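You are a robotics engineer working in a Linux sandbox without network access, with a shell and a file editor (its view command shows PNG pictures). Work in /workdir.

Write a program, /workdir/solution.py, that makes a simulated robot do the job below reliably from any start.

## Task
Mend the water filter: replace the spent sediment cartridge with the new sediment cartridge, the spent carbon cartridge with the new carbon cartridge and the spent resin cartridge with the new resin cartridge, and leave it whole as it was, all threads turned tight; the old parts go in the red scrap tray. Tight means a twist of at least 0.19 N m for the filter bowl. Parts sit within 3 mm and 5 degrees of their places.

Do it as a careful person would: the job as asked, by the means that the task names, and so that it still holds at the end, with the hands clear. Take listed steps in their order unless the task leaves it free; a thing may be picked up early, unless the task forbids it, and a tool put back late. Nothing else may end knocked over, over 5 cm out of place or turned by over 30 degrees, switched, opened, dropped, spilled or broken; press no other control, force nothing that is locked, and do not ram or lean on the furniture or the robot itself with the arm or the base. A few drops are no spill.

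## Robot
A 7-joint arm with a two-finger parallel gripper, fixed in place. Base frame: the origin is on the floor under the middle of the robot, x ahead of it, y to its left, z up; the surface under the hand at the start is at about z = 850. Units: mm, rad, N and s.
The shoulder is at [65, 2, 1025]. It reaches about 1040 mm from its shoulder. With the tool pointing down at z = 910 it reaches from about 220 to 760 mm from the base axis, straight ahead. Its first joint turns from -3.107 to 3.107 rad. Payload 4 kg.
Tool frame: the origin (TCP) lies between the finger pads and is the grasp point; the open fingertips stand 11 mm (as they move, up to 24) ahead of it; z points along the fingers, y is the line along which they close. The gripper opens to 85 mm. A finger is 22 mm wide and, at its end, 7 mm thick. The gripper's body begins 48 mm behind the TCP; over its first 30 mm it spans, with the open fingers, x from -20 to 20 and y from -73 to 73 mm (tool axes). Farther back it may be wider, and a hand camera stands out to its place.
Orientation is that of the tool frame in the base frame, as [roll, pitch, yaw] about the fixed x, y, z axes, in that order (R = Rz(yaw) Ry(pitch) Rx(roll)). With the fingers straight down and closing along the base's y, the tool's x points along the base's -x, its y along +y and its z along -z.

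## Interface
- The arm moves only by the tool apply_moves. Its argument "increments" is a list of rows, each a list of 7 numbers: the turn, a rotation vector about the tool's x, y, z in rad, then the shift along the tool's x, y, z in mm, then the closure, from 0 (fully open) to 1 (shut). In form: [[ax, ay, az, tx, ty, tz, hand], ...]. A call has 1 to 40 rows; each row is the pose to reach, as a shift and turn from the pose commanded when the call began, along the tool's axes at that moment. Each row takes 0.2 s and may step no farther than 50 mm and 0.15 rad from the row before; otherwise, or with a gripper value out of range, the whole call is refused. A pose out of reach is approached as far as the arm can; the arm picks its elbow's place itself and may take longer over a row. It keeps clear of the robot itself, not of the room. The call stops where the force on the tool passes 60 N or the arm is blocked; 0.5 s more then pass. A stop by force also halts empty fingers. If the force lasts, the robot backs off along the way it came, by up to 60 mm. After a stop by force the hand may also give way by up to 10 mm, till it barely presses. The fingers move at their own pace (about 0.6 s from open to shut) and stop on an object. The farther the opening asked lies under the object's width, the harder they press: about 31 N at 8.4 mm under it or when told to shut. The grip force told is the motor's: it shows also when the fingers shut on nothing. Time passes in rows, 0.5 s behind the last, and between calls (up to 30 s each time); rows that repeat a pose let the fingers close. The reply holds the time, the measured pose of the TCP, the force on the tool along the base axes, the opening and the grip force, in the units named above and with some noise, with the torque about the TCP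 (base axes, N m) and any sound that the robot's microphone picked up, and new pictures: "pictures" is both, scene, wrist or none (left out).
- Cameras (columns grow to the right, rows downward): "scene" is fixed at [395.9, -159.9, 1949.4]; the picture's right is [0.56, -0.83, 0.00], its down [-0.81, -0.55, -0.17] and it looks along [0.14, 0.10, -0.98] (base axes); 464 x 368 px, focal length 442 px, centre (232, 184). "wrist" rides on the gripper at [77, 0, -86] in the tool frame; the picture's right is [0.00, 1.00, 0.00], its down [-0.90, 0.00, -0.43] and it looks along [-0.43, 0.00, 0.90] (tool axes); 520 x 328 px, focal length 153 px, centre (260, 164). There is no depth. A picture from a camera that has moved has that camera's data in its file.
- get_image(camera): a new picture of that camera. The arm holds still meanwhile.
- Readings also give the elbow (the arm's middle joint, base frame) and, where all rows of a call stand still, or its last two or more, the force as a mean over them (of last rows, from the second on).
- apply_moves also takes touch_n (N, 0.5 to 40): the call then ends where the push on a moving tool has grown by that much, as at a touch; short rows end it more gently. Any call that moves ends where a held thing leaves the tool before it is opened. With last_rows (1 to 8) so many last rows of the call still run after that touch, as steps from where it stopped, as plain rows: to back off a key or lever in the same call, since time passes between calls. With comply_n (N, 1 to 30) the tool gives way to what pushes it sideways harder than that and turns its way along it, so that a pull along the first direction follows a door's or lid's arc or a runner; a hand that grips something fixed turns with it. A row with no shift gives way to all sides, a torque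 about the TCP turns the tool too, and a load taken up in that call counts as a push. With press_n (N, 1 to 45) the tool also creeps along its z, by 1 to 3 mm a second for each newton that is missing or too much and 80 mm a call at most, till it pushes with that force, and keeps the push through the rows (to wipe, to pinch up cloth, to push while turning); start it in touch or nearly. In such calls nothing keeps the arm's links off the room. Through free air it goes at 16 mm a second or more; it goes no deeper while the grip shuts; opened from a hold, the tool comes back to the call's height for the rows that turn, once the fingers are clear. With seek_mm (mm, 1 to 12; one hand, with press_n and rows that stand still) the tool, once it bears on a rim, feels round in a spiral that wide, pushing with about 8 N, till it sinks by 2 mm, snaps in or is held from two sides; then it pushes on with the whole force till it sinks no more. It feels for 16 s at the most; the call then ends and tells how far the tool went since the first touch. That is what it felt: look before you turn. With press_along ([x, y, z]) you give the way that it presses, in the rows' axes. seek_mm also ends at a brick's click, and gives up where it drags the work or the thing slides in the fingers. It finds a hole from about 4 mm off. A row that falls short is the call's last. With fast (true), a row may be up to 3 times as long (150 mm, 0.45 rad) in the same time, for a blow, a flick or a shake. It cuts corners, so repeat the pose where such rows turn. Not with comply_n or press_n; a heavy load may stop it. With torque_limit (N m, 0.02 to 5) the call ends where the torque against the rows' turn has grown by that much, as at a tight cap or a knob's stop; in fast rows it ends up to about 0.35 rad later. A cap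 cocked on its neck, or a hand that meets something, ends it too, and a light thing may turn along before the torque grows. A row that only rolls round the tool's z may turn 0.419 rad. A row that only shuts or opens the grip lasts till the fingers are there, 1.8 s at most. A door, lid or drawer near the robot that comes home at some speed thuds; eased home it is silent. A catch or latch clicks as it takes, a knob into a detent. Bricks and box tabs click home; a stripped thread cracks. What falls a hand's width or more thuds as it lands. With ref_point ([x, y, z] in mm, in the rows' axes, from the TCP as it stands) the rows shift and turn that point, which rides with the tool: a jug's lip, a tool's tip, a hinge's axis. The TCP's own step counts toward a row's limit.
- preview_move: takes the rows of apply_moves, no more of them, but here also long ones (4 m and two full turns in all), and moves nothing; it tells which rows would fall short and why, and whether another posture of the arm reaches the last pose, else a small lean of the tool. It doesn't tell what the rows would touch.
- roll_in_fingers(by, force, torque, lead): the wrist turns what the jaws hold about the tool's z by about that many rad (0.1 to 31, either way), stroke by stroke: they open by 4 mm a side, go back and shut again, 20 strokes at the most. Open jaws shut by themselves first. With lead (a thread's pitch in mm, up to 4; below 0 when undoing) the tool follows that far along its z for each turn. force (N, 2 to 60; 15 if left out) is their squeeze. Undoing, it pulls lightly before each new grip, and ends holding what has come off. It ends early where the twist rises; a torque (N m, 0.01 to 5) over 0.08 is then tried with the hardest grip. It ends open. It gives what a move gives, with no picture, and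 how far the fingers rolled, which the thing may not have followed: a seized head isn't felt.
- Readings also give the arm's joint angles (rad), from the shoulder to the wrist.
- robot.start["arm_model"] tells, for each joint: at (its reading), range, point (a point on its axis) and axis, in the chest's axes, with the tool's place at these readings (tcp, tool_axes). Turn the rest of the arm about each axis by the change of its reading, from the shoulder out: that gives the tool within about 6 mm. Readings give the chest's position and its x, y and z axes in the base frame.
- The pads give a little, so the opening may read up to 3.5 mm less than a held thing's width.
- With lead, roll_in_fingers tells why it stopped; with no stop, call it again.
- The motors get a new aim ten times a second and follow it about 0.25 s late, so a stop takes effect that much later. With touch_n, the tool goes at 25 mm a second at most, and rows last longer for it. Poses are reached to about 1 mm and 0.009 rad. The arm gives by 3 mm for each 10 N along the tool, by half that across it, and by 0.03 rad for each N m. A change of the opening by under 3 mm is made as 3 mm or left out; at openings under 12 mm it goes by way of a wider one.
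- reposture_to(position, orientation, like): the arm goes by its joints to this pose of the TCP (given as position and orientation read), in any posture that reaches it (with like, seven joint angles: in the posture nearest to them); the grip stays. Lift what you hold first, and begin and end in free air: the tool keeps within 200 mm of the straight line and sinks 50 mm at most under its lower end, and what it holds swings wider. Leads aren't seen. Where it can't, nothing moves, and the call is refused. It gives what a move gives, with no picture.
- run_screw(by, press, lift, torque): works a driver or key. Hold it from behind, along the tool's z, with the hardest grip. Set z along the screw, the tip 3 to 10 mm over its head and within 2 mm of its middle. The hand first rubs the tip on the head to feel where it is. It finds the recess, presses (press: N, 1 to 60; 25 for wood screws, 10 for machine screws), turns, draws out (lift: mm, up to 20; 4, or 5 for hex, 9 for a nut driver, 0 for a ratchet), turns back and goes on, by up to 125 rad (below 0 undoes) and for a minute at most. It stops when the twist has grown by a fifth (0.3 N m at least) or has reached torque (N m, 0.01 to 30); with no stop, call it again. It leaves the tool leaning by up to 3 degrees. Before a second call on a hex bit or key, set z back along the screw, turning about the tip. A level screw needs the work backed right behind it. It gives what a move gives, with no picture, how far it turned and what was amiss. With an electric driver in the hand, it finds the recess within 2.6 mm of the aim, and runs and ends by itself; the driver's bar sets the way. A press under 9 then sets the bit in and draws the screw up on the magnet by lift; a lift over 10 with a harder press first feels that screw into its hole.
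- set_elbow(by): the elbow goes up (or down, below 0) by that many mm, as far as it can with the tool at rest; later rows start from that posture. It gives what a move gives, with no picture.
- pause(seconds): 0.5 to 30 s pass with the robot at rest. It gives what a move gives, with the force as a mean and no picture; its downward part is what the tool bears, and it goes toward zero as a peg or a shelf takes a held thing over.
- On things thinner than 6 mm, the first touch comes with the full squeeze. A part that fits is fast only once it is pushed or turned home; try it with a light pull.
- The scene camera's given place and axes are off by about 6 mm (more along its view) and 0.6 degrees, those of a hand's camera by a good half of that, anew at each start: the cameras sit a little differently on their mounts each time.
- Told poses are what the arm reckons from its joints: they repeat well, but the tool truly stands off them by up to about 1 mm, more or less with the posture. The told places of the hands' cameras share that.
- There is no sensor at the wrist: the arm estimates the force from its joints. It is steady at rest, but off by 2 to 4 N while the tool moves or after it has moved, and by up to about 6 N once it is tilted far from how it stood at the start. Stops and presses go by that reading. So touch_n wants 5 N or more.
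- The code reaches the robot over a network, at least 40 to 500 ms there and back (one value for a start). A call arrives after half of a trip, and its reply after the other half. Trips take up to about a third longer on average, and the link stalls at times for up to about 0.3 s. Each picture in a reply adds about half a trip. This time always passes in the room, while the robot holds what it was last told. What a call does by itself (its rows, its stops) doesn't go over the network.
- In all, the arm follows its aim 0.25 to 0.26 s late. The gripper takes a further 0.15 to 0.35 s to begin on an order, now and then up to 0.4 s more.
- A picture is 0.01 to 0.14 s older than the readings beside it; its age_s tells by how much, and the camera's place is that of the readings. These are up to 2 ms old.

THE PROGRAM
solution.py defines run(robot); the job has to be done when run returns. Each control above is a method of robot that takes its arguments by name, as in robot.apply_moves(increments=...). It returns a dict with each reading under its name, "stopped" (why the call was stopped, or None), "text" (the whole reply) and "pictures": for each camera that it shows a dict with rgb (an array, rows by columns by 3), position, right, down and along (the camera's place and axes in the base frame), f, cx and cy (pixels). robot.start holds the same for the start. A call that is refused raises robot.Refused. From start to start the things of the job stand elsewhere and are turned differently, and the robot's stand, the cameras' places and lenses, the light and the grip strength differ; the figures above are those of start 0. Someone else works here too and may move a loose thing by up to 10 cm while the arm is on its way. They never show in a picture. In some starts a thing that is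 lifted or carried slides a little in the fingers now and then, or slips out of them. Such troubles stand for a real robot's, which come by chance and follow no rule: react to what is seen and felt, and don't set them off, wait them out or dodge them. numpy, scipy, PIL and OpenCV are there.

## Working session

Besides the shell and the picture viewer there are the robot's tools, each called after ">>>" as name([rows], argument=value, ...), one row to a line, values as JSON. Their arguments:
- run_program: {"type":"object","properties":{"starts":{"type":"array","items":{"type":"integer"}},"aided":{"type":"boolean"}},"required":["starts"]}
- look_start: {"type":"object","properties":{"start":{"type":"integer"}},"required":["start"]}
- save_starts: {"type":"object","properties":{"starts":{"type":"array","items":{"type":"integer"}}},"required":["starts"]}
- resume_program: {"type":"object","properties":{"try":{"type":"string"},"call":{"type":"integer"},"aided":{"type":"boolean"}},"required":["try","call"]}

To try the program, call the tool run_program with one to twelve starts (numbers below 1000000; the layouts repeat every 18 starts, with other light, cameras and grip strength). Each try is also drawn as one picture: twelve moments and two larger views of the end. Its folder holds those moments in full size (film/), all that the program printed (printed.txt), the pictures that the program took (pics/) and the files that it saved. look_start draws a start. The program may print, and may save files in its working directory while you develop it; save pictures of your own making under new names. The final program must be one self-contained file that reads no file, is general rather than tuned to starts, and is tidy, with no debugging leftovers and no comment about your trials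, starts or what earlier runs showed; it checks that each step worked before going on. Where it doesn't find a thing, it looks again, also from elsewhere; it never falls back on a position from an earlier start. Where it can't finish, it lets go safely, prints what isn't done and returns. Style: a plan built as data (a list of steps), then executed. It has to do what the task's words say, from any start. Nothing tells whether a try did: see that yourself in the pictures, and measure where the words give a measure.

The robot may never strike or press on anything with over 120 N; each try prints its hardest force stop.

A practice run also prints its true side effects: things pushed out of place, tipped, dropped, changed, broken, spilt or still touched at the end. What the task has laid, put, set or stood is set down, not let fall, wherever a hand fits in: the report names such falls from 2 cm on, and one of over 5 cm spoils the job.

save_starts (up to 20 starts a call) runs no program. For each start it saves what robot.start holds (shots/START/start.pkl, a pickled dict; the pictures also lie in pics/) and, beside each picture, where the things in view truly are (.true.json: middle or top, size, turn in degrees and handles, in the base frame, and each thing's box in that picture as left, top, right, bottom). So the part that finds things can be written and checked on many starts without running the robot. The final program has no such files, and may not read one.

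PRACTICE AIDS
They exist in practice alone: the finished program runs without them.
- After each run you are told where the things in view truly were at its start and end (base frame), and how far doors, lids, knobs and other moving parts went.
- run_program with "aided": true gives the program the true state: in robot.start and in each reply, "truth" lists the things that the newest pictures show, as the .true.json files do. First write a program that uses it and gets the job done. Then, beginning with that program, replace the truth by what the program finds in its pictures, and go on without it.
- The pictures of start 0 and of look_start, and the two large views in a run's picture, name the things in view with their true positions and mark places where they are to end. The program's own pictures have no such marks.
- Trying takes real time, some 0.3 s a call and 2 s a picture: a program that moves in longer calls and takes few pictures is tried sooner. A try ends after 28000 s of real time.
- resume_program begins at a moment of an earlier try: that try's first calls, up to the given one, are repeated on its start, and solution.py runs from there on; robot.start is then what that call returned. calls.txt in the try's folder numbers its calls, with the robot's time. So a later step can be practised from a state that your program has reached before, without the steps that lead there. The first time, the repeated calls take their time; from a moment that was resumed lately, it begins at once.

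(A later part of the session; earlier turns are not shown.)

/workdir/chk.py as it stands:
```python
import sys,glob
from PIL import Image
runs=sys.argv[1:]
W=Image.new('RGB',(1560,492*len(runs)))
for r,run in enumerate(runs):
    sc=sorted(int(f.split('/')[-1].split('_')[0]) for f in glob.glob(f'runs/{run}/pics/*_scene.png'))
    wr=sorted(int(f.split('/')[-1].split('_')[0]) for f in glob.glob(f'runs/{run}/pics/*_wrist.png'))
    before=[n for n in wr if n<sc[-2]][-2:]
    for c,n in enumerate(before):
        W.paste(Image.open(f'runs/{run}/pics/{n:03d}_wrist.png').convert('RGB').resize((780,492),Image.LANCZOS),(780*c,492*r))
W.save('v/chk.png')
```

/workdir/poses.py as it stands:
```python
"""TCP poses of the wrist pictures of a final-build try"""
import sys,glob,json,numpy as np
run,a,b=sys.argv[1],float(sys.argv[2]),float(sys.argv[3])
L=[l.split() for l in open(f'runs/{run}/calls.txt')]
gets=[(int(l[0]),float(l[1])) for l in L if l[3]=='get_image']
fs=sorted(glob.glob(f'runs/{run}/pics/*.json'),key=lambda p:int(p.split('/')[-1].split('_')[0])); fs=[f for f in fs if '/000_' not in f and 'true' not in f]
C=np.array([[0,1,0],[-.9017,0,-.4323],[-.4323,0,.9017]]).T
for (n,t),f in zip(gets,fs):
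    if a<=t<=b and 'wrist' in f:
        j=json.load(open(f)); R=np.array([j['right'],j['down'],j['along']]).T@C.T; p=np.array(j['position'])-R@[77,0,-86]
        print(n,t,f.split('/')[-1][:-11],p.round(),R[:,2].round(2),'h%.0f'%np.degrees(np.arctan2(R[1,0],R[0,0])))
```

>>> run_program(starts=[408,426,444,410,411,412,413,414,415,416,417,418])

```text
start 408: the program ran to its end; ended at 1156 s after 576 calls; force stops 0; side effects: none; picture: runs/045_start408/film.png
truly, at the start (base frame, mm): water filter base middle [682.0, -50.0, 876.0], turned -130.0 degrees; new sediment cartridge middle [593.0, 203.0, 896.0], turned -36.0 degrees; new carbon cartridge middle [587.0, 323.0, 896.0], turned 63.0 degrees; new resin cartridge middle [765.0, 188.0, 896.0], turned 22.0 degrees; steady bar middle [682.0, -50.0, 995.0], turned -130.0 degrees; filter bowl middle [736.0, 13.0, 943.0], turned -130.0 degrees; filter bowl middle [682.0, -50.0, 943.0], turned -130.0 degrees; filter bowl middle [629.0, -112.0, 943.0], turned -130.0 degrees; spent sediment cartridge middle [736.0, 13.0, 932.0], turned -130.0 degrees; spent carbon cartridge middle [682.0, -50.0, 932.0], turned -130.0 degrees; spent resin cartridge middle [629.0, -112.0, 932.0], turned -130.0 degrees; red scrap tray top [675.0, -316.0, 854.0], turned -99.0 degrees; empty shampoo bottle middle [485.0, -140.0, 907.0], turned -93.0 degrees; toilet roll middle [385.0, 40.0, 900.0], turned -77.0 degrees
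truly, at the end (base frame, mm): water filter base middle [682.0, -47.0, 876.0], turned -131.0 degrees; new sediment cartridge middle [736.0, 14.0, 932.0], turned -33.0 degrees; new carbon cartridge middle [681.0, -47.0, 932.0], turned 27.0 degrees; new resin cartridge middle [628.0, -109.0, 932.0], turned -4.0 degrees; steady bar middle [682.0, -47.0, 995.0], turned -131.0 degrees; filter bowl middle [736.0, 15.0, 943.0], turned -84.0 degrees; filter bowl middle [682.0, -47.0, 943.0], turned -125.0 degrees; filter bowl middle [627.0, -108.0, 943.0], turned -86.0 degrees; spent sediment cartridge middle [662.0, -246.0, 900.0], turned -154.0 degrees; spent carbon cartridge middle [642.0, -377.0, 900.0], turned -160.0 degrees; spent resin cartridge middle [651.0, -312.0, 900.0], turned -148.0 degrees; red scrap tray top [675.0, -316.0, 854.0], turned -99.0 degrees; toilet roll middle [385.0, 40.0, 900.0], turned -77.0 degrees; empty shampoo bottle middle [485.0, -140.0, 907.0], turned -93.0 degrees; guest soap middle [385.0, 240.0, 862.0], turned -88.0 degrees
truly, parts that move: nail lamp start button slides from 0 (shut) to 3 (open) mm: -0 at the start, -0 to -0 on the way, -0 at the end; uv sanitizer lid turns from 0 (shut) to 105 (open) degrees: -0 at the start, -0 to -0 on the way, -0 at the end; uv sanitizer start button slides from 0 (shut) to 3 (open) mm: -0 at the start, -0 to -0 on the way, -0 at the end; saturday lid of the weekly pill box turns from 0 (shut) to 120 (open) degrees: -0 at the start, -0 to -0 on the way, -0 at the end; friday lid of the weekly pill box turns from 0 (shut) to 120 (open) degrees: -0 at the start, -0 to -0 on the way, -0 at the end; battery tester button slides from 0 (shut) to 3 (open) mm: -0 at the start, -0 to -0 on the way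, -0 at the end
put the steady bar back: the steady bar is not where it was
The filter is mended.

start 426: the program ran to its end; ended at 1086 s after 573 calls; force stops 0; side effects: none; picture: runs/045_start426/film.png
truly, at the start (base frame, mm): water filter base middle [682.0, -50.0, 876.0], turned -130.0 degrees; new sediment cartridge middle [593.0, 203.0, 896.0], turned -36.0 degrees; new carbon cartridge middle [587.0, 323.0, 896.0], turned 63.0 degrees; new resin cartridge middle [765.0, 188.0, 896.0], turned 22.0 degrees; steady bar middle [682.0, -50.0, 995.0], turned -130.0 degrees; filter bowl middle [736.0, 13.0, 943.0], turned -130.0 degrees; filter bowl middle [682.0, -50.0, 943.0], turned -130.0 degrees; filter bowl middle [629.0, -112.0, 943.0], turned -130.0 degrees; spent sediment cartridge middle [736.0, 13.0, 932.0], turned -130.0 degrees; spent carbon cartridge middle [682.0, -50.0, 932.0], turned -130.0 degrees; spent resin cartridge middle [629.0, -112.0, 932.0], turned -130.0 degrees; red scrap tray top [675.0, -316.0, 854.0], turned -99.0 degrees; toilet roll middle [385.0, 40.0, 900.0], turned -77.0 degrees; empty shampoo bottle middle [485.0, -140.0, 907.0], turned -93.0 degrees; guest soap middle [385.0, 240.0, 862.0], turned -88.0 degrees
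truly, at the end (base frame, mm): water filter base middle [682.0, -48.0, 876.0], turned -130.0 degrees; new sediment cartridge middle [735.0, 15.0, 932.0], turned -32.0 degrees; new carbon cartridge middle [682.0, -48.0, 932.0], turned 51.0 degrees; new resin cartridge middle [630.0, -111.0, 932.0], turned 18.0 degrees; steady bar middle [682.0, -48.0, 995.0], turned -130.0 degrees; filter bowl middle [735.0, 15.0, 943.0], turned -80.0 degrees; filter bowl middle [682.0, -48.0, 943.0], turned -82.0 degrees; filter bowl middle [630.0, -111.0, 943.0], turned -83.0 degrees; spent sediment cartridge middle [664.0, -247.0, 900.0], turned -152.0 degrees; spent carbon cartridge middle [643.0, -378.0, 900.0], turned 179.0 degrees; spent resin cartridge middle [653.0, -311.0, 900.0], turned -148.0 degrees; red scrap tray top [675.0, -316.0, 854.0], turned -99.0 degrees; toilet roll middle [385.0, 40.0, 900.0], turned -77.0 degrees; empty shampoo bottle middle [485.0, -140.0, 907.0], turned -93.0 degrees; guest soap middle [385.0, 240.0, 862.0], turned -88.0 degrees
truly, parts that move: nail lamp start button slides from 0 (shut) to 3 (open) mm: -0 at the start, -0 to -0 on the way, -0 at the end; uv sanitizer lid turns from 0 (shut) to 105 (open) degrees: -0 at the start, -0 to -0 on the way, -0 at the end; uv sanitizer start button slides from 0 (shut) to 3 (open) mm: -0 at the start, -0 to -0 on the way, -0 at the end; saturday lid of the weekly pill box turns from 0 (shut) to 120 (open) degrees: -0 at the start, -0 to -0 on the way, -0 at the end; friday lid of the weekly pill box turns from 0 (shut) to 120 (open) degrees: -0 at the start, -0 to -0 on the way, -0 at the end; battery tester button slides from 0 (shut) to 3 (open) mm: -0 at the start, -0 to -0 on the way,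 -0 at the end
put the steady bar back: the steady bar is not where it was
The filter is mended.

start 444: the program ran to its end; ended at 1134 s after 564 calls; force stops 0; side effects: none; picture: runs/045_start444/film.png
truly, at the start (base frame, mm): water filter base middle [682.0, -50.0, 876.0], turned -130.0 degrees; new sediment cartridge middle [593.0, 203.0, 896.0], turned -36.0 degrees; new carbon cartridge middle [587.0, 323.0, 896.0], turned 63.0 degrees; new resin cartridge middle [765.0, 188.0, 896.0], turned 22.0 degrees; steady bar middle [682.0, -50.0, 995.0], turned -130.0 degrees; filter bowl middle [736.0, 13.0, 943.0], turned -130.0 degrees; filter bowl middle [682.0, -50.0, 943.0], turned -130.0 degrees; filter bowl middle [629.0, -112.0, 943.0], turned -130.0 degrees; spent sediment cartridge middle [736.0, 13.0, 932.0], turned -130.0 degrees; spent carbon cartridge middle [682.0, -50.0, 932.0], turned -130.0 degrees; spent resin cartridge middle [629.0, -112.0, 932.0], turned -130.0 degrees; red scrap tray top [675.0, -316.0, 854.0], turned -99.0 degrees; toilet roll middle [385.0, 40.0, 900.0], turned -77.0 degrees; empty shampoo bottle middle [485.0, -140.0, 907.0], turned -93.0 degrees; guest soap middle [385.0, 240.0, 862.0], turned -88.0 degrees; amber shade middle [445.0, 360.0, 857.0], turned -89.0 degrees
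truly, at the end (base frame, mm): water filter base middle [682.0, -50.0, 876.0], turned -133.0 degrees; new sediment cartridge middle [737.0, 10.0, 932.0], turned -34.0 degrees; new carbon cartridge middle [682.0, -50.0, 932.0], turned 48.0 degrees; new resin cartridge middle [627.0, -111.0, 932.0], turned -2.0 degrees; steady bar middle [682.0, -50.0, 995.0], turned -132.0 degrees; filter bowl middle [738.0, 10.0, 943.0], turned -64.0 degrees; filter bowl middle [682.0, -50.0, 943.0], turned -86.0 degrees; filter bowl middle [626.0, -110.0, 943.0], turned -89.0 degrees; spent sediment cartridge middle [661.0, -247.0, 900.0], turned -150.0 degrees; spent carbon cartridge middle [651.0, -313.0, 900.0], turned -154.0 degrees; spent resin cartridge middle [705.0, -254.0, 900.0], turned -142.0 degrees; red scrap tray top [675.0, -316.0, 854.0], turned -99.0 degrees; toilet roll middle [385.0, 40.0, 900.0], turned -77.0 degrees; empty shampoo bottle middle [485.0, -140.0, 907.0], turned -93.0 degrees; guest soap middle [385.0, 240.0, 862.0], turned -88.0 degrees
truly, parts that move: nail lamp start button slides from 0 (shut) to 3 (open) mm: -0 at the start, -0 to -0 on the way, -0 at the end; uv sanitizer start button slides from 0 (shut) to 3 (open) mm: -0 at the start, -0 to -0 on the way, -0 at the end; uv sanitizer lid turns from 0 (shut) to 105 (open) degrees: -0 at the start, -0 to -0 on the way, -0 at the end; saturday lid of the weekly pill box turns from 0 (shut) to 120 (open) degrees: -0 at the start, -0 to -0 on the way, -0 at the end; friday lid of the weekly pill box turns from 0 (shut) to 120 (open) degrees: -0 at the start, -0 to -0 on the way, -0 at the end; battery tester button slides from 0 (shut) to 3 (open) mm: -0 at the start, -0 to -0 on the way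, -0 at the end
The filter is mended.

start 410: the program ran to its end; ended at 1125 s after 568 calls; force stops 0; side effects: none; picture: runs/045_start410/film.png
truly, at the start (base frame, mm): water filter base middle [514.0, 216.0, 876.0], turned -110.0 degrees; new sediment cartridge middle [671.0, 432.0, 896.0], turned -148.0 degrees; new carbon cartridge middle [488.0, 405.0, 896.0], turned 83.0 degrees; new resin cartridge middle [658.0, 638.0, 896.0], turned -150.0 degrees; steady bar middle [514.0, 216.0, 995.0], turned -110.0 degrees; filter bowl middle [542.0, 293.0, 943.0], turned -110.0 degrees; filter bowl middle [514.0, 216.0, 943.0], turned -110.0 degrees; filter bowl middle [487.0, 139.0, 943.0], turned -110.0 degrees; spent sediment cartridge middle [542.0, 293.0, 932.0], turned -110.0 degrees; spent carbon cartridge middle [514.0, 216.0, 932.0], turned -110.0 degrees; spent resin cartridge middle [487.0, 139.0, 932.0], turned -110.0 degrees; red scrap tray top [549.0, -59.0, 854.0], turned -87.0 degrees; gold ring middle [542.0, -225.0, 857.0], turned 90.0 degrees; empty shampoo bottle middle [385.0, 110.0, 907.0], turned -93.0 degrees; red scrap tray middle [549.0, -59.0, 865.0], turned -87.0 degrees; silver ring middle [542.0, -260.0, 857.0], turned 90.0 degrees
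truly, at the end (base frame, mm): water filter base middle [513.0, 216.0, 876.0], turned -110.0 degrees; new sediment cartridge middle [540.0, 293.0, 932.0], turned -151.0 degrees; new carbon cartridge middle [513.0, 216.0, 932.0], turned -73.0 degrees; new resin cartridge middle [485.0, 138.0, 932.0], turned 142.0 degrees; steady bar middle [514.0, 216.0, 995.0], turned -110.0 degrees; filter bowl middle [540.0, 293.0, 943.0], turned 155.0 degrees; filter bowl middle [513.0, 216.0, 943.0], turned 93.0 degrees; filter bowl middle [485.0, 138.0, 943.0], turned -57.0 degrees; spent sediment cartridge middle [524.0, 5.0, 900.0], turned -141.0 degrees; spent carbon cartridge middle [573.0, -125.0, 900.0], turned -103.0 degrees; spent resin cartridge middle [526.0, -60.0, 900.0], turned -134.0 degrees; red scrap tray top [549.0, -59.0, 854.0], turned -87.0 degrees; empty shampoo bottle middle [385.0, 110.0, 907.0], turned -93.0 degrees; toilet roll middle [285.0, 290.0, 900.0], turned -77.0 degrees; nail lamp start button middle [767.0, 199.0, 958.0], slid to -0.0 (shut 0.0, open 3.0); red scrap tray middle [549.0, -59.0, 865.0], turned -87.0 degrees
truly, parts that move: nail lamp start button slides from 0 (shut) to 3 (open) mm: -0 at the start, -0 to -0 on the way, -0 at the end; saturday lid of the weekly pill box turns from 0 (shut) to 120 (open) degrees: -0 at the start, -0 to -0 on the way, -0 at the end; uv sanitizer lid turns from 0 (shut) to 105 (open) degrees: -0 at the start, -0 to -0 on the way, -0 at the end; uv sanitizer start button slides from 0 (shut) to 3 (open) mm: -0 at the start, -0 to -0 on the way, -0 at the end; battery tester button slides from 0 (shut) to 3 (open) mm: -0 at the start, -0 to -0 on the way, -0 at the end; toothbrush button slides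 from 0 (shut) to 3 (open) mm: -0 at the start, -0 to -0 on the way, -0 at the end
The filter is mended.

start 411: the program ran to its end; ended at 1257 s after 554 calls; force stops 0; side effects: none; picture: runs/045_start411/film.png
truly, at the start (base frame, mm): water filter base middle [583.0, -119.0, 876.0], turned -116.0 degrees; new sediment cartridge middle [485.0, 307.0, 896.0], turned 176.0 degrees; new carbon cartridge middle [596.0, 147.0, 901.0], turned -148.0 degrees; new resin cartridge middle [584.0, 216.0, 901.0], turned -175.0 degrees; steady bar middle [583.0, -119.0, 995.0], turned -116.0 degrees; filter bowl middle [619.0, -45.0, 943.0], turned -116.0 degrees; filter bowl middle [583.0, -119.0, 943.0], turned -116.0 degrees; filter bowl middle [547.0, -192.0, 943.0], turned -116.0 degrees; spent sediment cartridge middle [619.0, -45.0, 932.0], turned -116.0 degrees; spent carbon cartridge middle [583.0, -119.0, 932.0], turned -116.0 degrees; spent resin cartridge middle [547.0, -192.0, 932.0], turned -116.0 degrees; red scrap tray top [584.0, -405.0, 854.0], turned -111.0 degrees; amber shade middle [345.0, 260.0, 857.0], turned -89.0 degrees; guest soap middle [285.0, 140.0, 862.0], turned -88.0 degrees; saturday lid of the weekly pill box middle [482.0, 385.0, 874.0], turned to -0.0 degrees (shut 0.0, open 120.0); friday lid of the weekly pill box middle [482.0, 417.0, 874.0], turned to -0.0 degrees (shut 0.0, open 120.0)
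truly, at the end (base frame, mm): water filter base middle [583.0, -119.0, 876.0], turned -116.0 degrees; new sediment cartridge middle [619.0, -45.0, 932.0], turned -132.0 degrees; new carbon cartridge middle [583.0, -119.0, 932.0], turned -61.0 degrees; new resin cartridge middle [547.0, -193.0, 932.0], turned 95.0 degrees; steady bar middle [583.0, -119.0, 995.0], turned -116.0 degrees; filter bowl middle [619.0, -45.0, 943.0], turned -53.0 degrees; filter bowl middle [583.0, -119.0, 943.0], turned -47.0 degrees; filter bowl middle [548.0, -192.0, 943.0], turned -76.0 degrees; spent sediment cartridge middle [585.0, -335.0, 900.0], turned -144.0 degrees; spent carbon cartridge middle [539.0, -459.0, 900.0], turned -124.0 degrees; spent resin cartridge middle [562.0, -396.0, 900.0], turned -133.0 degrees; empty shampoo bottle middle [385.0, -240.0, 907.0], turned -93.0 degrees; toilet roll middle [285.0, -60.0, 900.0], turned -77.0 degrees; nail lamp start button middle [767.0, -151.0, 958.0], slid to -0.0 (shut 0.0, open 3.0); guest soap middle [285.0, 140.0, 862.0], turned -88.0 degrees
truly, parts that move: saturday lid of the weekly pill box turns from 0 (shut) to 120 (open) degrees: -0 at the start, -0 to -0 on the way, -0 at the end; friday lid of the weekly pill box turns from 0 (shut) to 120 (open) degrees: -0 at the start, -0 to -0 on the way, -0 at the end; nail lamp start button slides from 0 (shut) to 3 (open) mm: -0 at the start, -0 to -0 on the way, -0 at the end; uv sanitizer start button slides from 0 (shut) to 3 (open) mm: -0 at the start, -0 to -0 on the way, -0 at the end; uv sanitizer lid turns from 0 (shut) to 105 (open) degrees: -0 at the start, -0 to -0 on the way, -0 at the end; thursday lid of the weekly pill box turns from 0 (shut) to 120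 (open) degrees: -0 at the start, -0 to -0 on the way, -0 at the end; battery tester button slides from 0 (shut) to 3 (open) mm: -0 at the start, -0 to -0 on the way, -0 at the end
The filter is mended.

start 412: the program ran to its end; ended at 1206 s after 544 calls; force stops 0; side effects: none; picture: runs/045_start412/film.png
truly, at the start (base frame, mm): water filter base middle [527.0, -46.0, 876.0], turned -109.0 degrees; new sediment cartridge middle [487.0, 301.0, 896.0], turned -178.0 degrees; new carbon cartridge middle [660.0, 264.0, 896.0], turned -95.0 degrees; new resin cartridge middle [490.0, 165.0, 896.0], turned -178.0 degrees; steady bar middle [527.0, -46.0, 995.0], turned -109.0 degrees; filter bowl middle [554.0, 32.0, 943.0], turned -109.0 degrees; filter bowl middle [527.0, -46.0, 943.0], turned -109.0 degrees; filter bowl middle [500.0, -123.0, 943.0], turned -109.0 degrees; spent sediment cartridge middle [554.0, 32.0, 932.0], turned -109.0 degrees; spent carbon cartridge middle [527.0, -46.0, 932.0], turned -109.0 degrees; spent resin cartridge middle [500.0, -123.0, 932.0], turned -109.0 degrees; red scrap tray top [578.0, -317.0, 854.0], turned -80.0 degrees; empty shampoo bottle middle [385.0, -140.0, 907.0], turned -93.0 degrees; red scrap tray middle [578.0, -317.0, 865.0], turned -80.0 degrees; toilet roll middle [285.0, 40.0, 900.0], turned -77.0 degrees; gold ring middle [542.0, -475.0, 857.0], turned 90.0 degrees
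truly, at the end (base frame, mm): water filter base middle [527.0, -46.0, 876.0], turned -109.0 degrees; new sediment cartridge middle [553.0, 32.0, 932.0], turned 174.0 degrees; new carbon cartridge middle [527.0, -46.0, 932.0], turned 98.0 degrees; new resin cartridge middle [500.0, -123.0, 932.0], turned 145.0 degrees; steady bar middle [527.0, -45.0, 995.0], turned -109.0 degrees; filter bowl middle [554.0, 32.0, 943.0], turned -64.0 degrees; filter bowl middle [527.0, -46.0, 943.0], turned -64.0 degrees; filter bowl middle [500.0, -123.0, 943.0], turned -61.0 degrees; spent sediment cartridge middle [545.0, -256.0, 900.0], turned -142.0 degrees; spent carbon cartridge middle [612.0, -379.0, 900.0], turned -68.0 degrees; spent resin cartridge middle [557.0, -321.0, 900.0], turned -132.0 degrees; red scrap tray top [578.0, -317.0, 854.0], turned -80.0 degrees; empty shampoo bottle middle [385.0, -140.0, 907.0], turned -93.0 degrees; toilet roll middle [285.0, 40.0, 900.0], turned -77.0 degrees; nail lamp start button middle [767.0, -51.0, 958.0], slid to -0.0 (shut 0.0, open 3.0); red scrap tray middle [578.0, -317.0, 865.0], turned -80.0 degrees
truly, parts that move: nail lamp start button slides from 0 (shut) to 3 (open) mm: -0 at the start, -0 to -0 on the way, -0 at the end; uv sanitizer lid turns from 0 (shut) to 105 (open) degrees: -0 at the start, -0 to -0 on the way, -0 at the end; saturday lid of the weekly pill box turns from 0 (shut) to 120 (open) degrees: -0 at the start, -0 to -0 on the way, -0 at the end; friday lid of the weekly pill box turns from 0 (shut) to 120 (open) degrees: -0 at the start, -0 to -0 on the way, -0 at the end; uv sanitizer start button slides from 0 (shut) to 3 (open) mm: -0 at the start, -0 to -0 on the way, -0 at the end; battery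 tester button slides from 0 (shut) to 3 (open) mm: -0 at the start, -0 to -0 on the way, -0 at the end
The filter is mended.

start 413: the program ran to its end; ended at 1100 s after 544 calls; force stops 0; side effects: none; picture: runs/045_start413/film.png
truly, at the start (base frame, mm): water filter base middle [550.0, -104.0, 876.0], turned -88.0 degrees; new sediment cartridge middle [723.0, 108.0, 896.0], turned -77.0 degrees; new carbon cartridge middle [710.0, 326.0, 896.0], turned 26.0 degrees; new resin cartridge middle [718.0, 230.0, 896.0], turned -142.0 degrees; steady bar middle [550.0, -104.0, 995.0], turned -88.0 degrees; filter bowl middle [548.0, -22.0, 943.0], turned -88.0 degrees; filter bowl middle [550.0, -104.0, 943.0], turned -88.0 degrees; filter bowl middle [553.0, -186.0, 943.0], turned -88.0 degrees; spent sediment cartridge middle [548.0, -22.0, 932.0], turned -88.0 degrees; spent carbon cartridge middle [550.0, -104.0, 932.0], turned -88.0 degrees; spent resin cartridge middle [553.0, -186.0, 932.0], turned -88.0 degrees; red scrap tray top [625.0, -373.0, 854.0], turned -89.0 degrees; empty shampoo bottle middle [435.0, -190.0, 907.0], turned -93.0 degrees; toilet roll middle [335.0, -10.0, 900.0], turned -77.0 degrees; red scrap tray middle [625.0, -373.0, 865.0], turned -89.0 degrees; nail lamp start button middle [817.0, -101.0, 958.0], slid to -0.0 (shut 0.0, open 3.0)
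truly, at the end (base frame, mm): water filter base middle [549.0, -104.0, 876.0], turned -89.0 degrees; new resin cartridge middle [551.0, -186.0, 932.0], turned 177.0 degrees; steady bar middle [549.0, -103.0, 995.0], turned -89.0 degrees; filter bowl middle [547.0, -22.0, 943.0], turned -43.0 degrees; filter bowl middle [549.0, -104.0, 943.0], turned -42.0 degrees; filter bowl middle [551.0, -186.0, 943.0], turned -38.0 degrees; spent sediment cartridge middle [602.0, -308.0, 900.0], turned -115.0 degrees; spent carbon cartridge middle [602.0, -374.0, 900.0], turned -110.0 degrees; spent resin cartridge middle [647.0, -374.0, 900.0], turned -101.0 degrees; red scrap tray top [625.0, -373.0, 854.0], turned -89.0 degrees; empty shampoo bottle middle [435.0, -190.0, 907.0], turned -93.0 degrees; toilet roll middle [335.0, -10.0, 900.0], turned -77.0 degrees; nail lamp start button middle [817.0, -101.0, 958.0], slid to -0.0 (shut 0.0, open 3.0); guest soap middle [335.0, 190.0, 862.0], turned -88.0 degrees
truly, parts that move: nail lamp start button slides from 0 (shut) to 3 (open) mm: -0 at the start, -0 to -0 on the way, -0 at the end; uv sanitizer lid turns from 0 (shut) to 105 (open) degrees: -0 at the start, -0 to -0 on the way, -0 at the end; uv sanitizer start button slides from 0 (shut) to 3 (open) mm: -0 at the start, -0 to -0 on the way, -0 at the end; battery tester button slides from 0 (shut) to 3 (open) mm: -0 at the start, -0 to -0 on the way, -0 at the end; toothbrush button slides from 0 (shut) to 3 (open) mm: -0 at the start, -0 to -0 on the way, -0 at the end
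The filter is mended.

start 414: the program ran to its end; ended at 1267 s after 579 calls; force stops 0; side effects: none; picture: runs/045_start414/film.png
truly, at the start (base frame, mm): water filter base middle [585.0, -44.0, 876.0], turned -90.0 degrees; new sediment cartridge middle [685.0, 203.0, 896.0], turned -127.0 degrees; new carbon cartridge middle [538.0, 329.0, 896.0], turned -125.0 degrees; new resin cartridge middle [719.0, 329.0, 896.0], turned -13.0 degrees; steady bar middle [585.0, -44.0, 995.0], turned -90.0 degrees; filter bowl middle [585.0, 38.0, 943.0], turned -90.0 degrees; filter bowl middle [585.0, -44.0, 943.0], turned -90.0 degrees; filter bowl middle [585.0, -126.0, 943.0], turned -90.0 degrees; spent sediment cartridge middle [585.0, 38.0, 932.0], turned -90.0 degrees; spent carbon cartridge middle [585.0, -44.0, 932.0], turned -90.0 degrees; spent resin cartridge middle [585.0, -126.0, 932.0], turned -90.0 degrees; red scrap tray top [605.0, -321.0, 854.0], turned -87.0 degrees; empty shampoo bottle middle [435.0, -140.0, 907.0], turned -93.0 degrees; red scrap tray middle [605.0, -321.0, 865.0], turned -87.0 degrees; toilet roll middle [335.0, 40.0, 900.0], turned -77.0 degrees; gold ring middle [592.0, -475.0, 857.0], turned 90.0 degrees
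truly, at the end (base frame, mm): water filter base middle [584.0, -44.0, 876.0], turned -90.0 degrees; new sediment cartridge middle [583.0, 38.0, 932.0], turned -119.0 degrees; new carbon cartridge middle [584.0, -44.0, 932.0], turned 57.0 degrees; new resin cartridge middle [585.0, -126.0, 932.0], turned -8.0 degrees; steady bar middle [584.0, -44.0, 995.0], turned -90.0 degrees; filter bowl middle [583.0, 38.0, 943.0], turned -49.0 degrees; filter bowl middle [584.0, -44.0, 943.0], turned -49.0 degrees; filter bowl middle [584.0, -126.0, 943.0], turned -42.0 degrees; spent sediment cartridge middle [580.0, -256.0, 900.0], turned -121.0 degrees; spent carbon cartridge middle [584.0, -390.0, 900.0], turned -5.0 degrees; spent resin cartridge middle [584.0, -321.0, 900.0], turned -108.0 degrees; empty shampoo bottle middle [435.0, -140.0, 907.0], turned -93.0 degrees; toilet roll middle [335.0, 40.0, 900.0], turned -77.0 degrees; nail lamp start button middle [817.0, -51.0, 958.0], slid to -0.0 (shut 0.0, open 3.0); guest soap middle [335.0, 240.0, 862.0], turned -88.0 degrees
truly, parts that move: nail lamp start button slides from 0 (shut) to 3 (open) mm: -0 at the start, -0 to -0 on the way, -0 at the end; saturday lid of the weekly pill box turns from 0 (shut) to 120 (open) degrees: -0 at the start, -0 to -0 on the way, -0 at the end; uv sanitizer start button slides from 0 (shut) to 3 (open) mm: -0 at the start, -0 to -0 on the way, -0 at the end; uv sanitizer lid turns from 0 (shut) to 105 (open) degrees: -0 at the start, -0 to -0 on the way, -0 at the end; battery tester button slides from 0 (shut) to 3 (open) mm: -0 at the start, -0 to -0 on the way, -0 at the end; friday lid of the weekly pill box turns from 0 (shut) to 120 (open) degrees: -0 at the start,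 -0 to -0 on the way, -0 at the end; toothbrush button slides from 0 (shut) to 3 (open) mm: -0 at the start, -0 to -0 on the way, -0 at the end
put the spent carbon cartridge in the scrap tray: it slipped out of the fingers
The filter is mended.

start 415: the program ran to its end; ended at 1253 s after 544 calls; force stops 0; side effects: none; picture: runs/045_start415/film.png
truly, at the start (base frame, mm): water filter base middle [608.0, -132.0, 876.0], turned -80.0 degrees; new sediment cartridge middle [658.0, 72.0, 896.0], turned 55.0 degrees; new carbon cartridge middle [487.0, 180.0, 896.0], turned -141.0 degrees; new resin cartridge middle [665.0, 179.0, 896.0], turned -61.0 degrees; steady bar middle [608.0, -132.0, 995.0], turned -80.0 degrees; filter bowl middle [594.0, -51.0, 943.0], turned -80.0 degrees; filter bowl middle [608.0, -132.0, 943.0], turned -80.0 degrees; filter bowl middle [622.0, -212.0, 943.0], turned -80.0 degrees; spent sediment cartridge middle [594.0, -51.0, 932.0], turned -80.0 degrees; spent carbon cartridge middle [608.0, -132.0, 932.0], turned -80.0 degrees; spent resin cartridge middle [622.0, -212.0, 932.0], turned -80.0 degrees; red scrap tray top [606.0, -406.0, 854.0], turned -76.0 degrees; toilet roll middle [285.0, -60.0, 900.0], turned -77.0 degrees; empty shampoo bottle middle [385.0, -240.0, 907.0], turned -93.0 degrees; guest soap middle [285.0, 140.0, 862.0], turned -88.0 degrees
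truly, at the end (base frame, mm): water filter base middle [607.0, -132.0, 876.0], turned -81.0 degrees; new sediment cartridge middle [594.0, -50.0, 932.0], turned 43.0 degrees; new carbon cartridge middle [607.0, -131.0, 932.0], turned -179.0 degrees; new resin cartridge middle [620.0, -212.0, 932.0], turned 124.0 degrees; steady bar middle [607.0, -131.0, 995.0], turned -81.0 degrees; filter bowl middle [594.0, -51.0, 943.0], turned -58.0 degrees; filter bowl middle [607.0, -132.0, 943.0], turned -34.0 degrees; filter bowl middle [620.0, -213.0, 943.0], turned -59.0 degrees; spent sediment cartridge middle [568.0, -349.0, 900.0], turned -110.0 degrees; spent carbon cartridge middle [608.0, -336.0, 900.0], turned -75.0 degrees; spent resin cartridge middle [642.0, -464.0, 900.0], turned -97.0 degrees; red scrap tray top [606.0, -406.0, 854.0], turned -76.0 degrees; empty shampoo bottle middle [385.0, -240.0, 907.0], turned -93.0 degrees; toilet roll middle [285.0, -60.0, 900.0], turned -77.0 degrees; nail lamp start button middle [767.0, -151.0, 958.0], slid to -0.0 (shut 0.0, open 3.0); guest soap middle [285.0, 140.0, 862.0], turned -88.0 degrees
truly, parts that move: nail lamp start button slides from 0 (shut) to 3 (open) mm: -0 at the start, -0 to -0 on the way, -0 at the end; uv sanitizer lid turns from 0 (shut) to 105 (open) degrees: -0 at the start, -0 to -0 on the way, -0 at the end; battery tester button slides from 0 (shut) to 3 (open) mm: -0 at the start, -0 to -0 on the way, -0 at the end; saturday lid of the weekly pill box turns from 0 (shut) to 120 (open) degrees: -0 at the start, -0 to -0 on the way, -0 at the end; friday lid of the weekly pill box turns from 0 (shut) to 120 (open) degrees: -0 at the start, -0 to -0 on the way, -0 at the end; uv sanitizer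 start button slides from 0 (shut) to 3 (open) mm: -0 at the start, -0 to -0 on the way, -0 at the end; ultrasonic cleaner lid turns from 0 (shut) to 105 (open) degrees: -0 at the start, -0 to -0 on the way, -0 at the end
The filter is mended.

start 416: the program ran to its end; ended at 1097 s after 571 calls; force stops 0; side effects: none; picture: runs/045_start416/film.png
truly, at the start (base frame, mm): water filter base middle [561.0, -98.0, 876.0], turned -70.0 degrees; new sediment cartridge middle [537.0, 139.0, 901.0], turned 17.0 degrees; new carbon cartridge middle [655.0, 129.0, 896.0], turned -112.0 degrees; new resin cartridge middle [506.0, 268.0, 901.0], turned -139.0 degrees; steady bar middle [561.0, -98.0, 995.0], turned -70.0 degrees; filter bowl middle [532.0, -21.0, 943.0], turned -70.0 degrees; filter bowl middle [561.0, -98.0, 943.0], turned -70.0 degrees; filter bowl middle [589.0, -175.0, 943.0], turned -70.0 degrees; spent sediment cartridge middle [532.0, -21.0, 932.0], turned -70.0 degrees; spent resin cartridge middle [589.0, -175.0, 932.0], turned -70.0 degrees; red scrap tray top [577.0, -379.0, 854.0], turned -82.0 degrees; empty shampoo bottle middle [385.0, -240.0, 907.0], turned -93.0 degrees; toilet roll middle [285.0, -60.0, 900.0], turned -77.0 degrees; red scrap tray middle [577.0, -379.0, 865.0], turned -82.0 degrees
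truly, at the end (base frame, mm): water filter base middle [560.0, -98.0, 876.0], turned -70.0 degrees; new sediment cartridge middle [532.0, -21.0, 932.0], turned -76.0 degrees; new resin cartridge middle [588.0, -175.0, 932.0], turned 102.0 degrees; steady bar middle [561.0, -98.0, 995.0], turned -70.0 degrees; filter bowl middle [532.0, -21.0, 943.0], turned -48.0 degrees; filter bowl middle [560.0, -98.0, 943.0], turned -24.0 degrees; filter bowl middle [588.0, -175.0, 943.0], turned -71.0 degrees; spent sediment cartridge middle [544.0, -316.0, 900.0], turned -100.0 degrees; spent carbon cartridge middle [565.0, -448.0, 900.0], turned -76.0 degrees; spent resin cartridge middle [588.0, -313.0, 900.0], turned -88.0 degrees; red scrap tray top [577.0, -379.0, 854.0], turned -82.0 degrees; toilet roll middle [285.0, -60.0, 900.0], turned -77.0 degrees; empty shampoo bottle middle [385.0, -240.0, 907.0], turned -93.0 degrees; nail lamp start button middle [767.0, -151.0, 958.0], slid to -0.0 (shut 0.0, open 3.0); guest soap middle [285.0, 140.0, 862.0], turned -88.0 degrees; new cartridge tray middle [535.0, 183.0, 854.0], turned -85.0 degrees
truly, parts that move: nail lamp start button slides from 0 (shut) to 3 (open) mm: -0 at the start, -0 to -0 on the way, -0 at the end; uv sanitizer lid turns from 0 (shut) to 105 (open) degrees: -0 at the start, -0 to -0 on the way, -0 at the end; uv sanitizer start button slides from 0 (shut) to 3 (open) mm: -0 at the start, -0 to -0 on the way, -0 at the end; battery tester button slides from 0 (shut) to 3 (open) mm: -0 at the start, -0 to -0 on the way, -0 at the end; saturday lid of the weekly pill box turns from 0 (shut) to 120 (open) degrees: -0 at the start, -0 to -0 on the way, -0 at the end; friday lid of the weekly pill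 box turns from 0 (shut) to 120 (open) degrees: -0 at the start, -0 to -0 on the way, -0 at the end
put the steady bar back: it slipped out of the fingers
The filter is mended.

start 417: the program ran to its end; ended at 1043 s after 544 calls; force stops 0; side effects: none; picture: runs/045_start417/film.png
truly, at the start (base frame, mm): water filter base middle [587.0, -41.0, 876.0], turned -63.0 degrees; new sediment cartridge middle [688.0, 230.0, 896.0], turned 49.0 degrees; new carbon cartridge middle [668.0, 302.0, 896.0], turned -34.0 degrees; new resin cartridge middle [488.0, 231.0, 896.0], turned 86.0 degrees; steady bar middle [587.0, -41.0, 995.0], turned -63.0 degrees; filter bowl middle [549.0, 32.0, 943.0], turned -63.0 degrees; filter bowl middle [587.0, -41.0, 943.0], turned -63.0 degrees; filter bowl middle [625.0, -114.0, 943.0], turned -63.0 degrees; spent sediment cartridge middle [549.0, 32.0, 932.0], turned -63.0 degrees; spent carbon cartridge middle [587.0, -41.0, 932.0], turned -63.0 degrees; spent resin cartridge middle [625.0, -114.0, 932.0], turned -63.0 degrees; red scrap tray top [621.0, -314.0, 854.0], turned -102.0 degrees; empty shampoo bottle middle [385.0, -140.0, 907.0], turned -93.0 degrees; toilet roll middle [285.0, 40.0, 900.0], turned -77.0 degrees
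truly, at the end (base frame, mm): water filter base middle [585.0, -42.0, 876.0], turned -63.0 degrees; new sediment cartridge middle [548.0, 31.0, 932.0], turned 148.0 degrees; new carbon cartridge middle [585.0, -42.0, 932.0], turned -42.0 degrees; new resin cartridge middle [623.0, -115.0, 932.0], turned 69.0 degrees; steady bar middle [586.0, -42.0, 995.0], turned -63.0 degrees; filter bowl middle [548.0, 31.0, 943.0], turned -15.0 degrees; filter bowl middle [585.0, -42.0, 943.0], turned -18.0 degrees; filter bowl middle [623.0, -115.0, 943.0], turned -18.0 degrees; spent sediment cartridge middle [614.0, -243.0, 900.0], turned -132.0 degrees; spent carbon cartridge middle [587.0, -374.0, 900.0], turned -24.0 degrees; spent resin cartridge middle [599.0, -309.0, 900.0], turned -81.0 degrees; red scrap tray top [621.0, -314.0, 854.0], turned -102.0 degrees; empty shampoo bottle middle [385.0, -140.0, 907.0], turned -93.0 degrees; toilet roll middle [285.0, 40.0, 900.0], turned -77.0 degrees; nail lamp start button middle [767.0, -51.0, 958.0], slid to -0.0 (shut 0.0, open 3.0); nail lamp middle [800.0, -15.0, 903.0], turned -90.0 degrees
truly, parts that move: nail lamp start button slides from 0 (shut) to 3 (open) mm: -0 at the start, -0 to -0 on the way, -0 at the end; uv sanitizer lid turns from 0 (shut) to 105 (open) degrees: -0 at the start, -0 to -0 on the way, -0 at the end; uv sanitizer start button slides from 0 (shut) to 3 (open) mm: -0 at the start, -0 to -0 on the way, -0 at the end; battery tester button slides from 0 (shut) to 3 (open) mm: -0 at the start, -0 to -0 on the way, -0 at the end; saturday lid of the weekly pill box turns from 0 (shut) to 120 (open) degrees: -0 at the start, -0 to -0 on the way, -0 at the end
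The filter is mended.

start 418: the program ran to its end; ended at 1199 s after 541 calls; force stops 0; side effects: none; picture: runs/045_start418/film.png
truly, at the start (base frame, mm): water filter base middle [510.0, -49.0, 876.0], turned -97.0 degrees; new sediment cartridge middle [644.0, 116.0, 896.0], turned -58.0 degrees; new carbon cartridge middle [671.0, 240.0, 896.0], turned -172.0 degrees; new resin cartridge middle [556.0, 285.0, 901.0], turned -133.0 degrees; steady bar middle [510.0, -49.0, 995.0], turned -97.0 degrees; filter bowl middle [520.0, 33.0, 943.0], turned -97.0 degrees; filter bowl middle [510.0, -49.0, 943.0], turned -97.0 degrees; filter bowl middle [500.0, -130.0, 943.0], turned -97.0 degrees; spent sediment cartridge middle [520.0, 33.0, 932.0], turned -97.0 degrees; spent carbon cartridge middle [510.0, -49.0, 932.0], turned -97.0 degrees; spent resin cartridge middle [500.0, -130.0, 932.0], turned -97.0 degrees; red scrap tray top [516.0, -366.0, 854.0], turned -93.0 degrees; toilet roll middle [285.0, -10.0, 900.0], turned -77.0 degrees; guest soap middle [285.0, 190.0, 862.0], turned -88.0 degrees; empty shampoo bottle middle [385.0, -190.0, 907.0], turned -93.0 degrees; new cartridge tray middle [536.0, 243.0, 854.0], turned -91.0 degrees
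truly, at the end (base frame, mm): water filter base middle [509.0, -49.0, 876.0], turned -97.0 degrees; steady bar middle [510.0, -48.0, 995.0], turned -97.0 degrees; filter bowl middle [519.0, 33.0, 943.0], turned -98.0 degrees; filter bowl middle [509.0, -49.0, 943.0], turned -52.0 degrees; filter bowl middle [499.0, -130.0, 943.0], turned -51.0 degrees; spent sediment cartridge middle [496.0, -298.0, 900.0], turned -136.0 degrees; spent carbon cartridge middle [540.0, -300.0, 900.0], turned -123.0 degrees; spent resin cartridge middle [493.0, -363.0, 900.0], turned -120.0 degrees; empty shampoo bottle middle [385.0, -190.0, 907.0], turned -93.0 degrees; toilet roll middle [285.0, -10.0, 900.0], turned -77.0 degrees; nail lamp start button middle [767.0, -101.0, 958.0], slid to -0.0 (shut 0.0, open 3.0); guest soap middle [285.0, 190.0, 862.0], turned -88.0 degrees; new cartridge tray middle [536.0, 243.0, 854.0], turned -91.0 degrees; nail lamp middle [800.0, -65.0, 903.0], turned -90.0 degrees
truly, parts that move: nail lamp start button slides from 0 (shut) to 3 (open) mm: -0 at the start, -0 to -0 on the way, -0 at the end; uv sanitizer lid turns from 0 (shut) to 105 (open) degrees: -0 at the start, -0 to -0 on the way, -0 at the end; uv sanitizer start button slides from 0 (shut) to 3 (open) mm: -0 at the start, -0 to -0 on the way, -0 at the end; battery tester button slides from 0 (shut) to 3 (open) mm: -0 at the start, -0 to -0 on the way, -0 at the end; saturday lid of the weekly pill box turns from 0 (shut) to 120 (open) degrees: -0 at the start, -0 to -0 on the way, -0 at the end; friday lid of the weekly pill box turns from 0 (shut) to 120 (open) degrees: -0 at the start, -0 to -0 on the way, -0 at the end
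The filter is mended.
```

```bash
cd /workdir
python3 chk.py 045_start413 045_start416 045_start418
python3 - <<'E'
import glob
from PIL import Image, ImageDraw
W=Image.new('RGB',(464*4,368*2))
for r,run in enumerate(['045_start408','045_start426']):
    sc=sorted(glob.glob(f'runs/{run}/pics/*_scene.png'),key=lambda f:int(f.split('/')[-1].split('_')[0]))
    print(run,[f.split('/')[-1][:3] for f in sc])
    for c,f in enumerate([sc[4],sc[-4],sc[-3],sc[-2]]):
        a=Image.open(f).convert('RGB'); ImageDraw.Draw(a).text((4,4),run+' '+f.split('/')[-1],fill='yellow'); W.paste(a,(464*c,368*r))
W.save('v/bar045.png')
E
python3 poses.py 045_start408 1085 1160; python3 poses.py 045_start426 1015 1090
```

```text
045_start408 ['000', '005', '008', '021', '053', '158', '185', '254', '328', '354', '420', '489', '514', '581', '590', '593', '596', '623']
045_start426 ['000', '005', '008', '021', '053', '157', '185', '254', '325', '351', '418', '487', '512', '579', '588', '591', '594', '621']
537 1088.6 584 [ 492. -301.  949.] [-0.  0. -1.] h50
539 1091.8 586 [ 493. -301.  895.] [-0.  0. -1.] h50
542 1097.7 589 [ 458.  -29. 1179.] [ 0.25 -0.02 -0.97] h-4
545 1100.6 592 [ 388. -227. 1179.] [ 0.2  -0.14 -0.97] h-35
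548 1113.7 595 [ 420. -308. 1080.] [ 0. -0. -1.] h-40
552 1123.9 599 [ 439. -322.  949.] [ 0.  0. -1.] h50
554 1127.0 601 [ 439. -323.  895.] [-0.  0. -1.] h50
557 1130.2 604 [ 439. -324.  875.] [-0.  0. -1.] h50
559 1132.5 606 [ 439. -324.  875.] [-0.  0. -1.] h50
562 1139.1 609 [ 632.   -2. 1040.] [ 0.   -0.01 -1.  ] h49
565 1142.0 612 [ 682.  -46. 1035.] [ 0.  0. -1.] h49
568 1146.5 615 [ 683.  -46. 1012.] [-0.  0. -1.] h49
569 1146.8 616 [ 683.  -46. 1012.] [-0.  0. -1.] h49
573 1152.2 620 [ 682.  -46. 1069.] [-0.  0. -1.] h49
575 1155.8 622 [ 459.  -29. 1179.] [ 0.25 -0.02 -0.97] h-4
530 1016.6 578 [ 458.  -31. 1179.] [ 0.25 -0.02 -0.97] h-4
534 1024.5 582 [ 492. -300.  950.] [-0.    0.01 -1.  ] h50
536 1027.4 584 [ 492. -300.  895.] [ 0.01 -0.   -1.  ] h50
539 1033.2 587 [ 459.  -31. 1180.] [ 0.25 -0.02 -0.97] h-4
542 1035.8 590 [ 388. -228. 1178.] [ 0.21 -0.14 -0.97] h-35
545 1047.2 593 [ 398. -264. 1079.] [ 0. -0. -1.] h-38
549 1056.8 597 [ 419. -280.  950.] [-0.01  0.01 -1.  ] h49
551 1059.7 599 [ 419. -280.  896.] [-0.01  0.01 -1.  ] h49
554 1062.4 602 [ 418. -279.  875.] [-0.01  0.01 -1.  ] h49
556 1064.3 604 [ 418. -279.  875.] [-0.01  0.01 -1.  ] h49
559 1070.3 607 [ 632.   -6. 1041.] [ 0.   -0.01 -1.  ] h50
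562 1072.8 610 [ 683.  -46. 1035.] [ 0.  0. -1.] h50
565 1076.9 613 [ 682.  -48. 1013.] [-0. -0. -1.] h50
566 1077.1 614 [ 682.  -48. 1013.] [-0. -0. -1.] h50
570 1081.8 618 [ 682.  -48. 1068.] [-0. -0. -1.] h50
572 1085.3 620 [ 459.  -30. 1180.] [ 0.25 -0.02 -0.97] h-4
```

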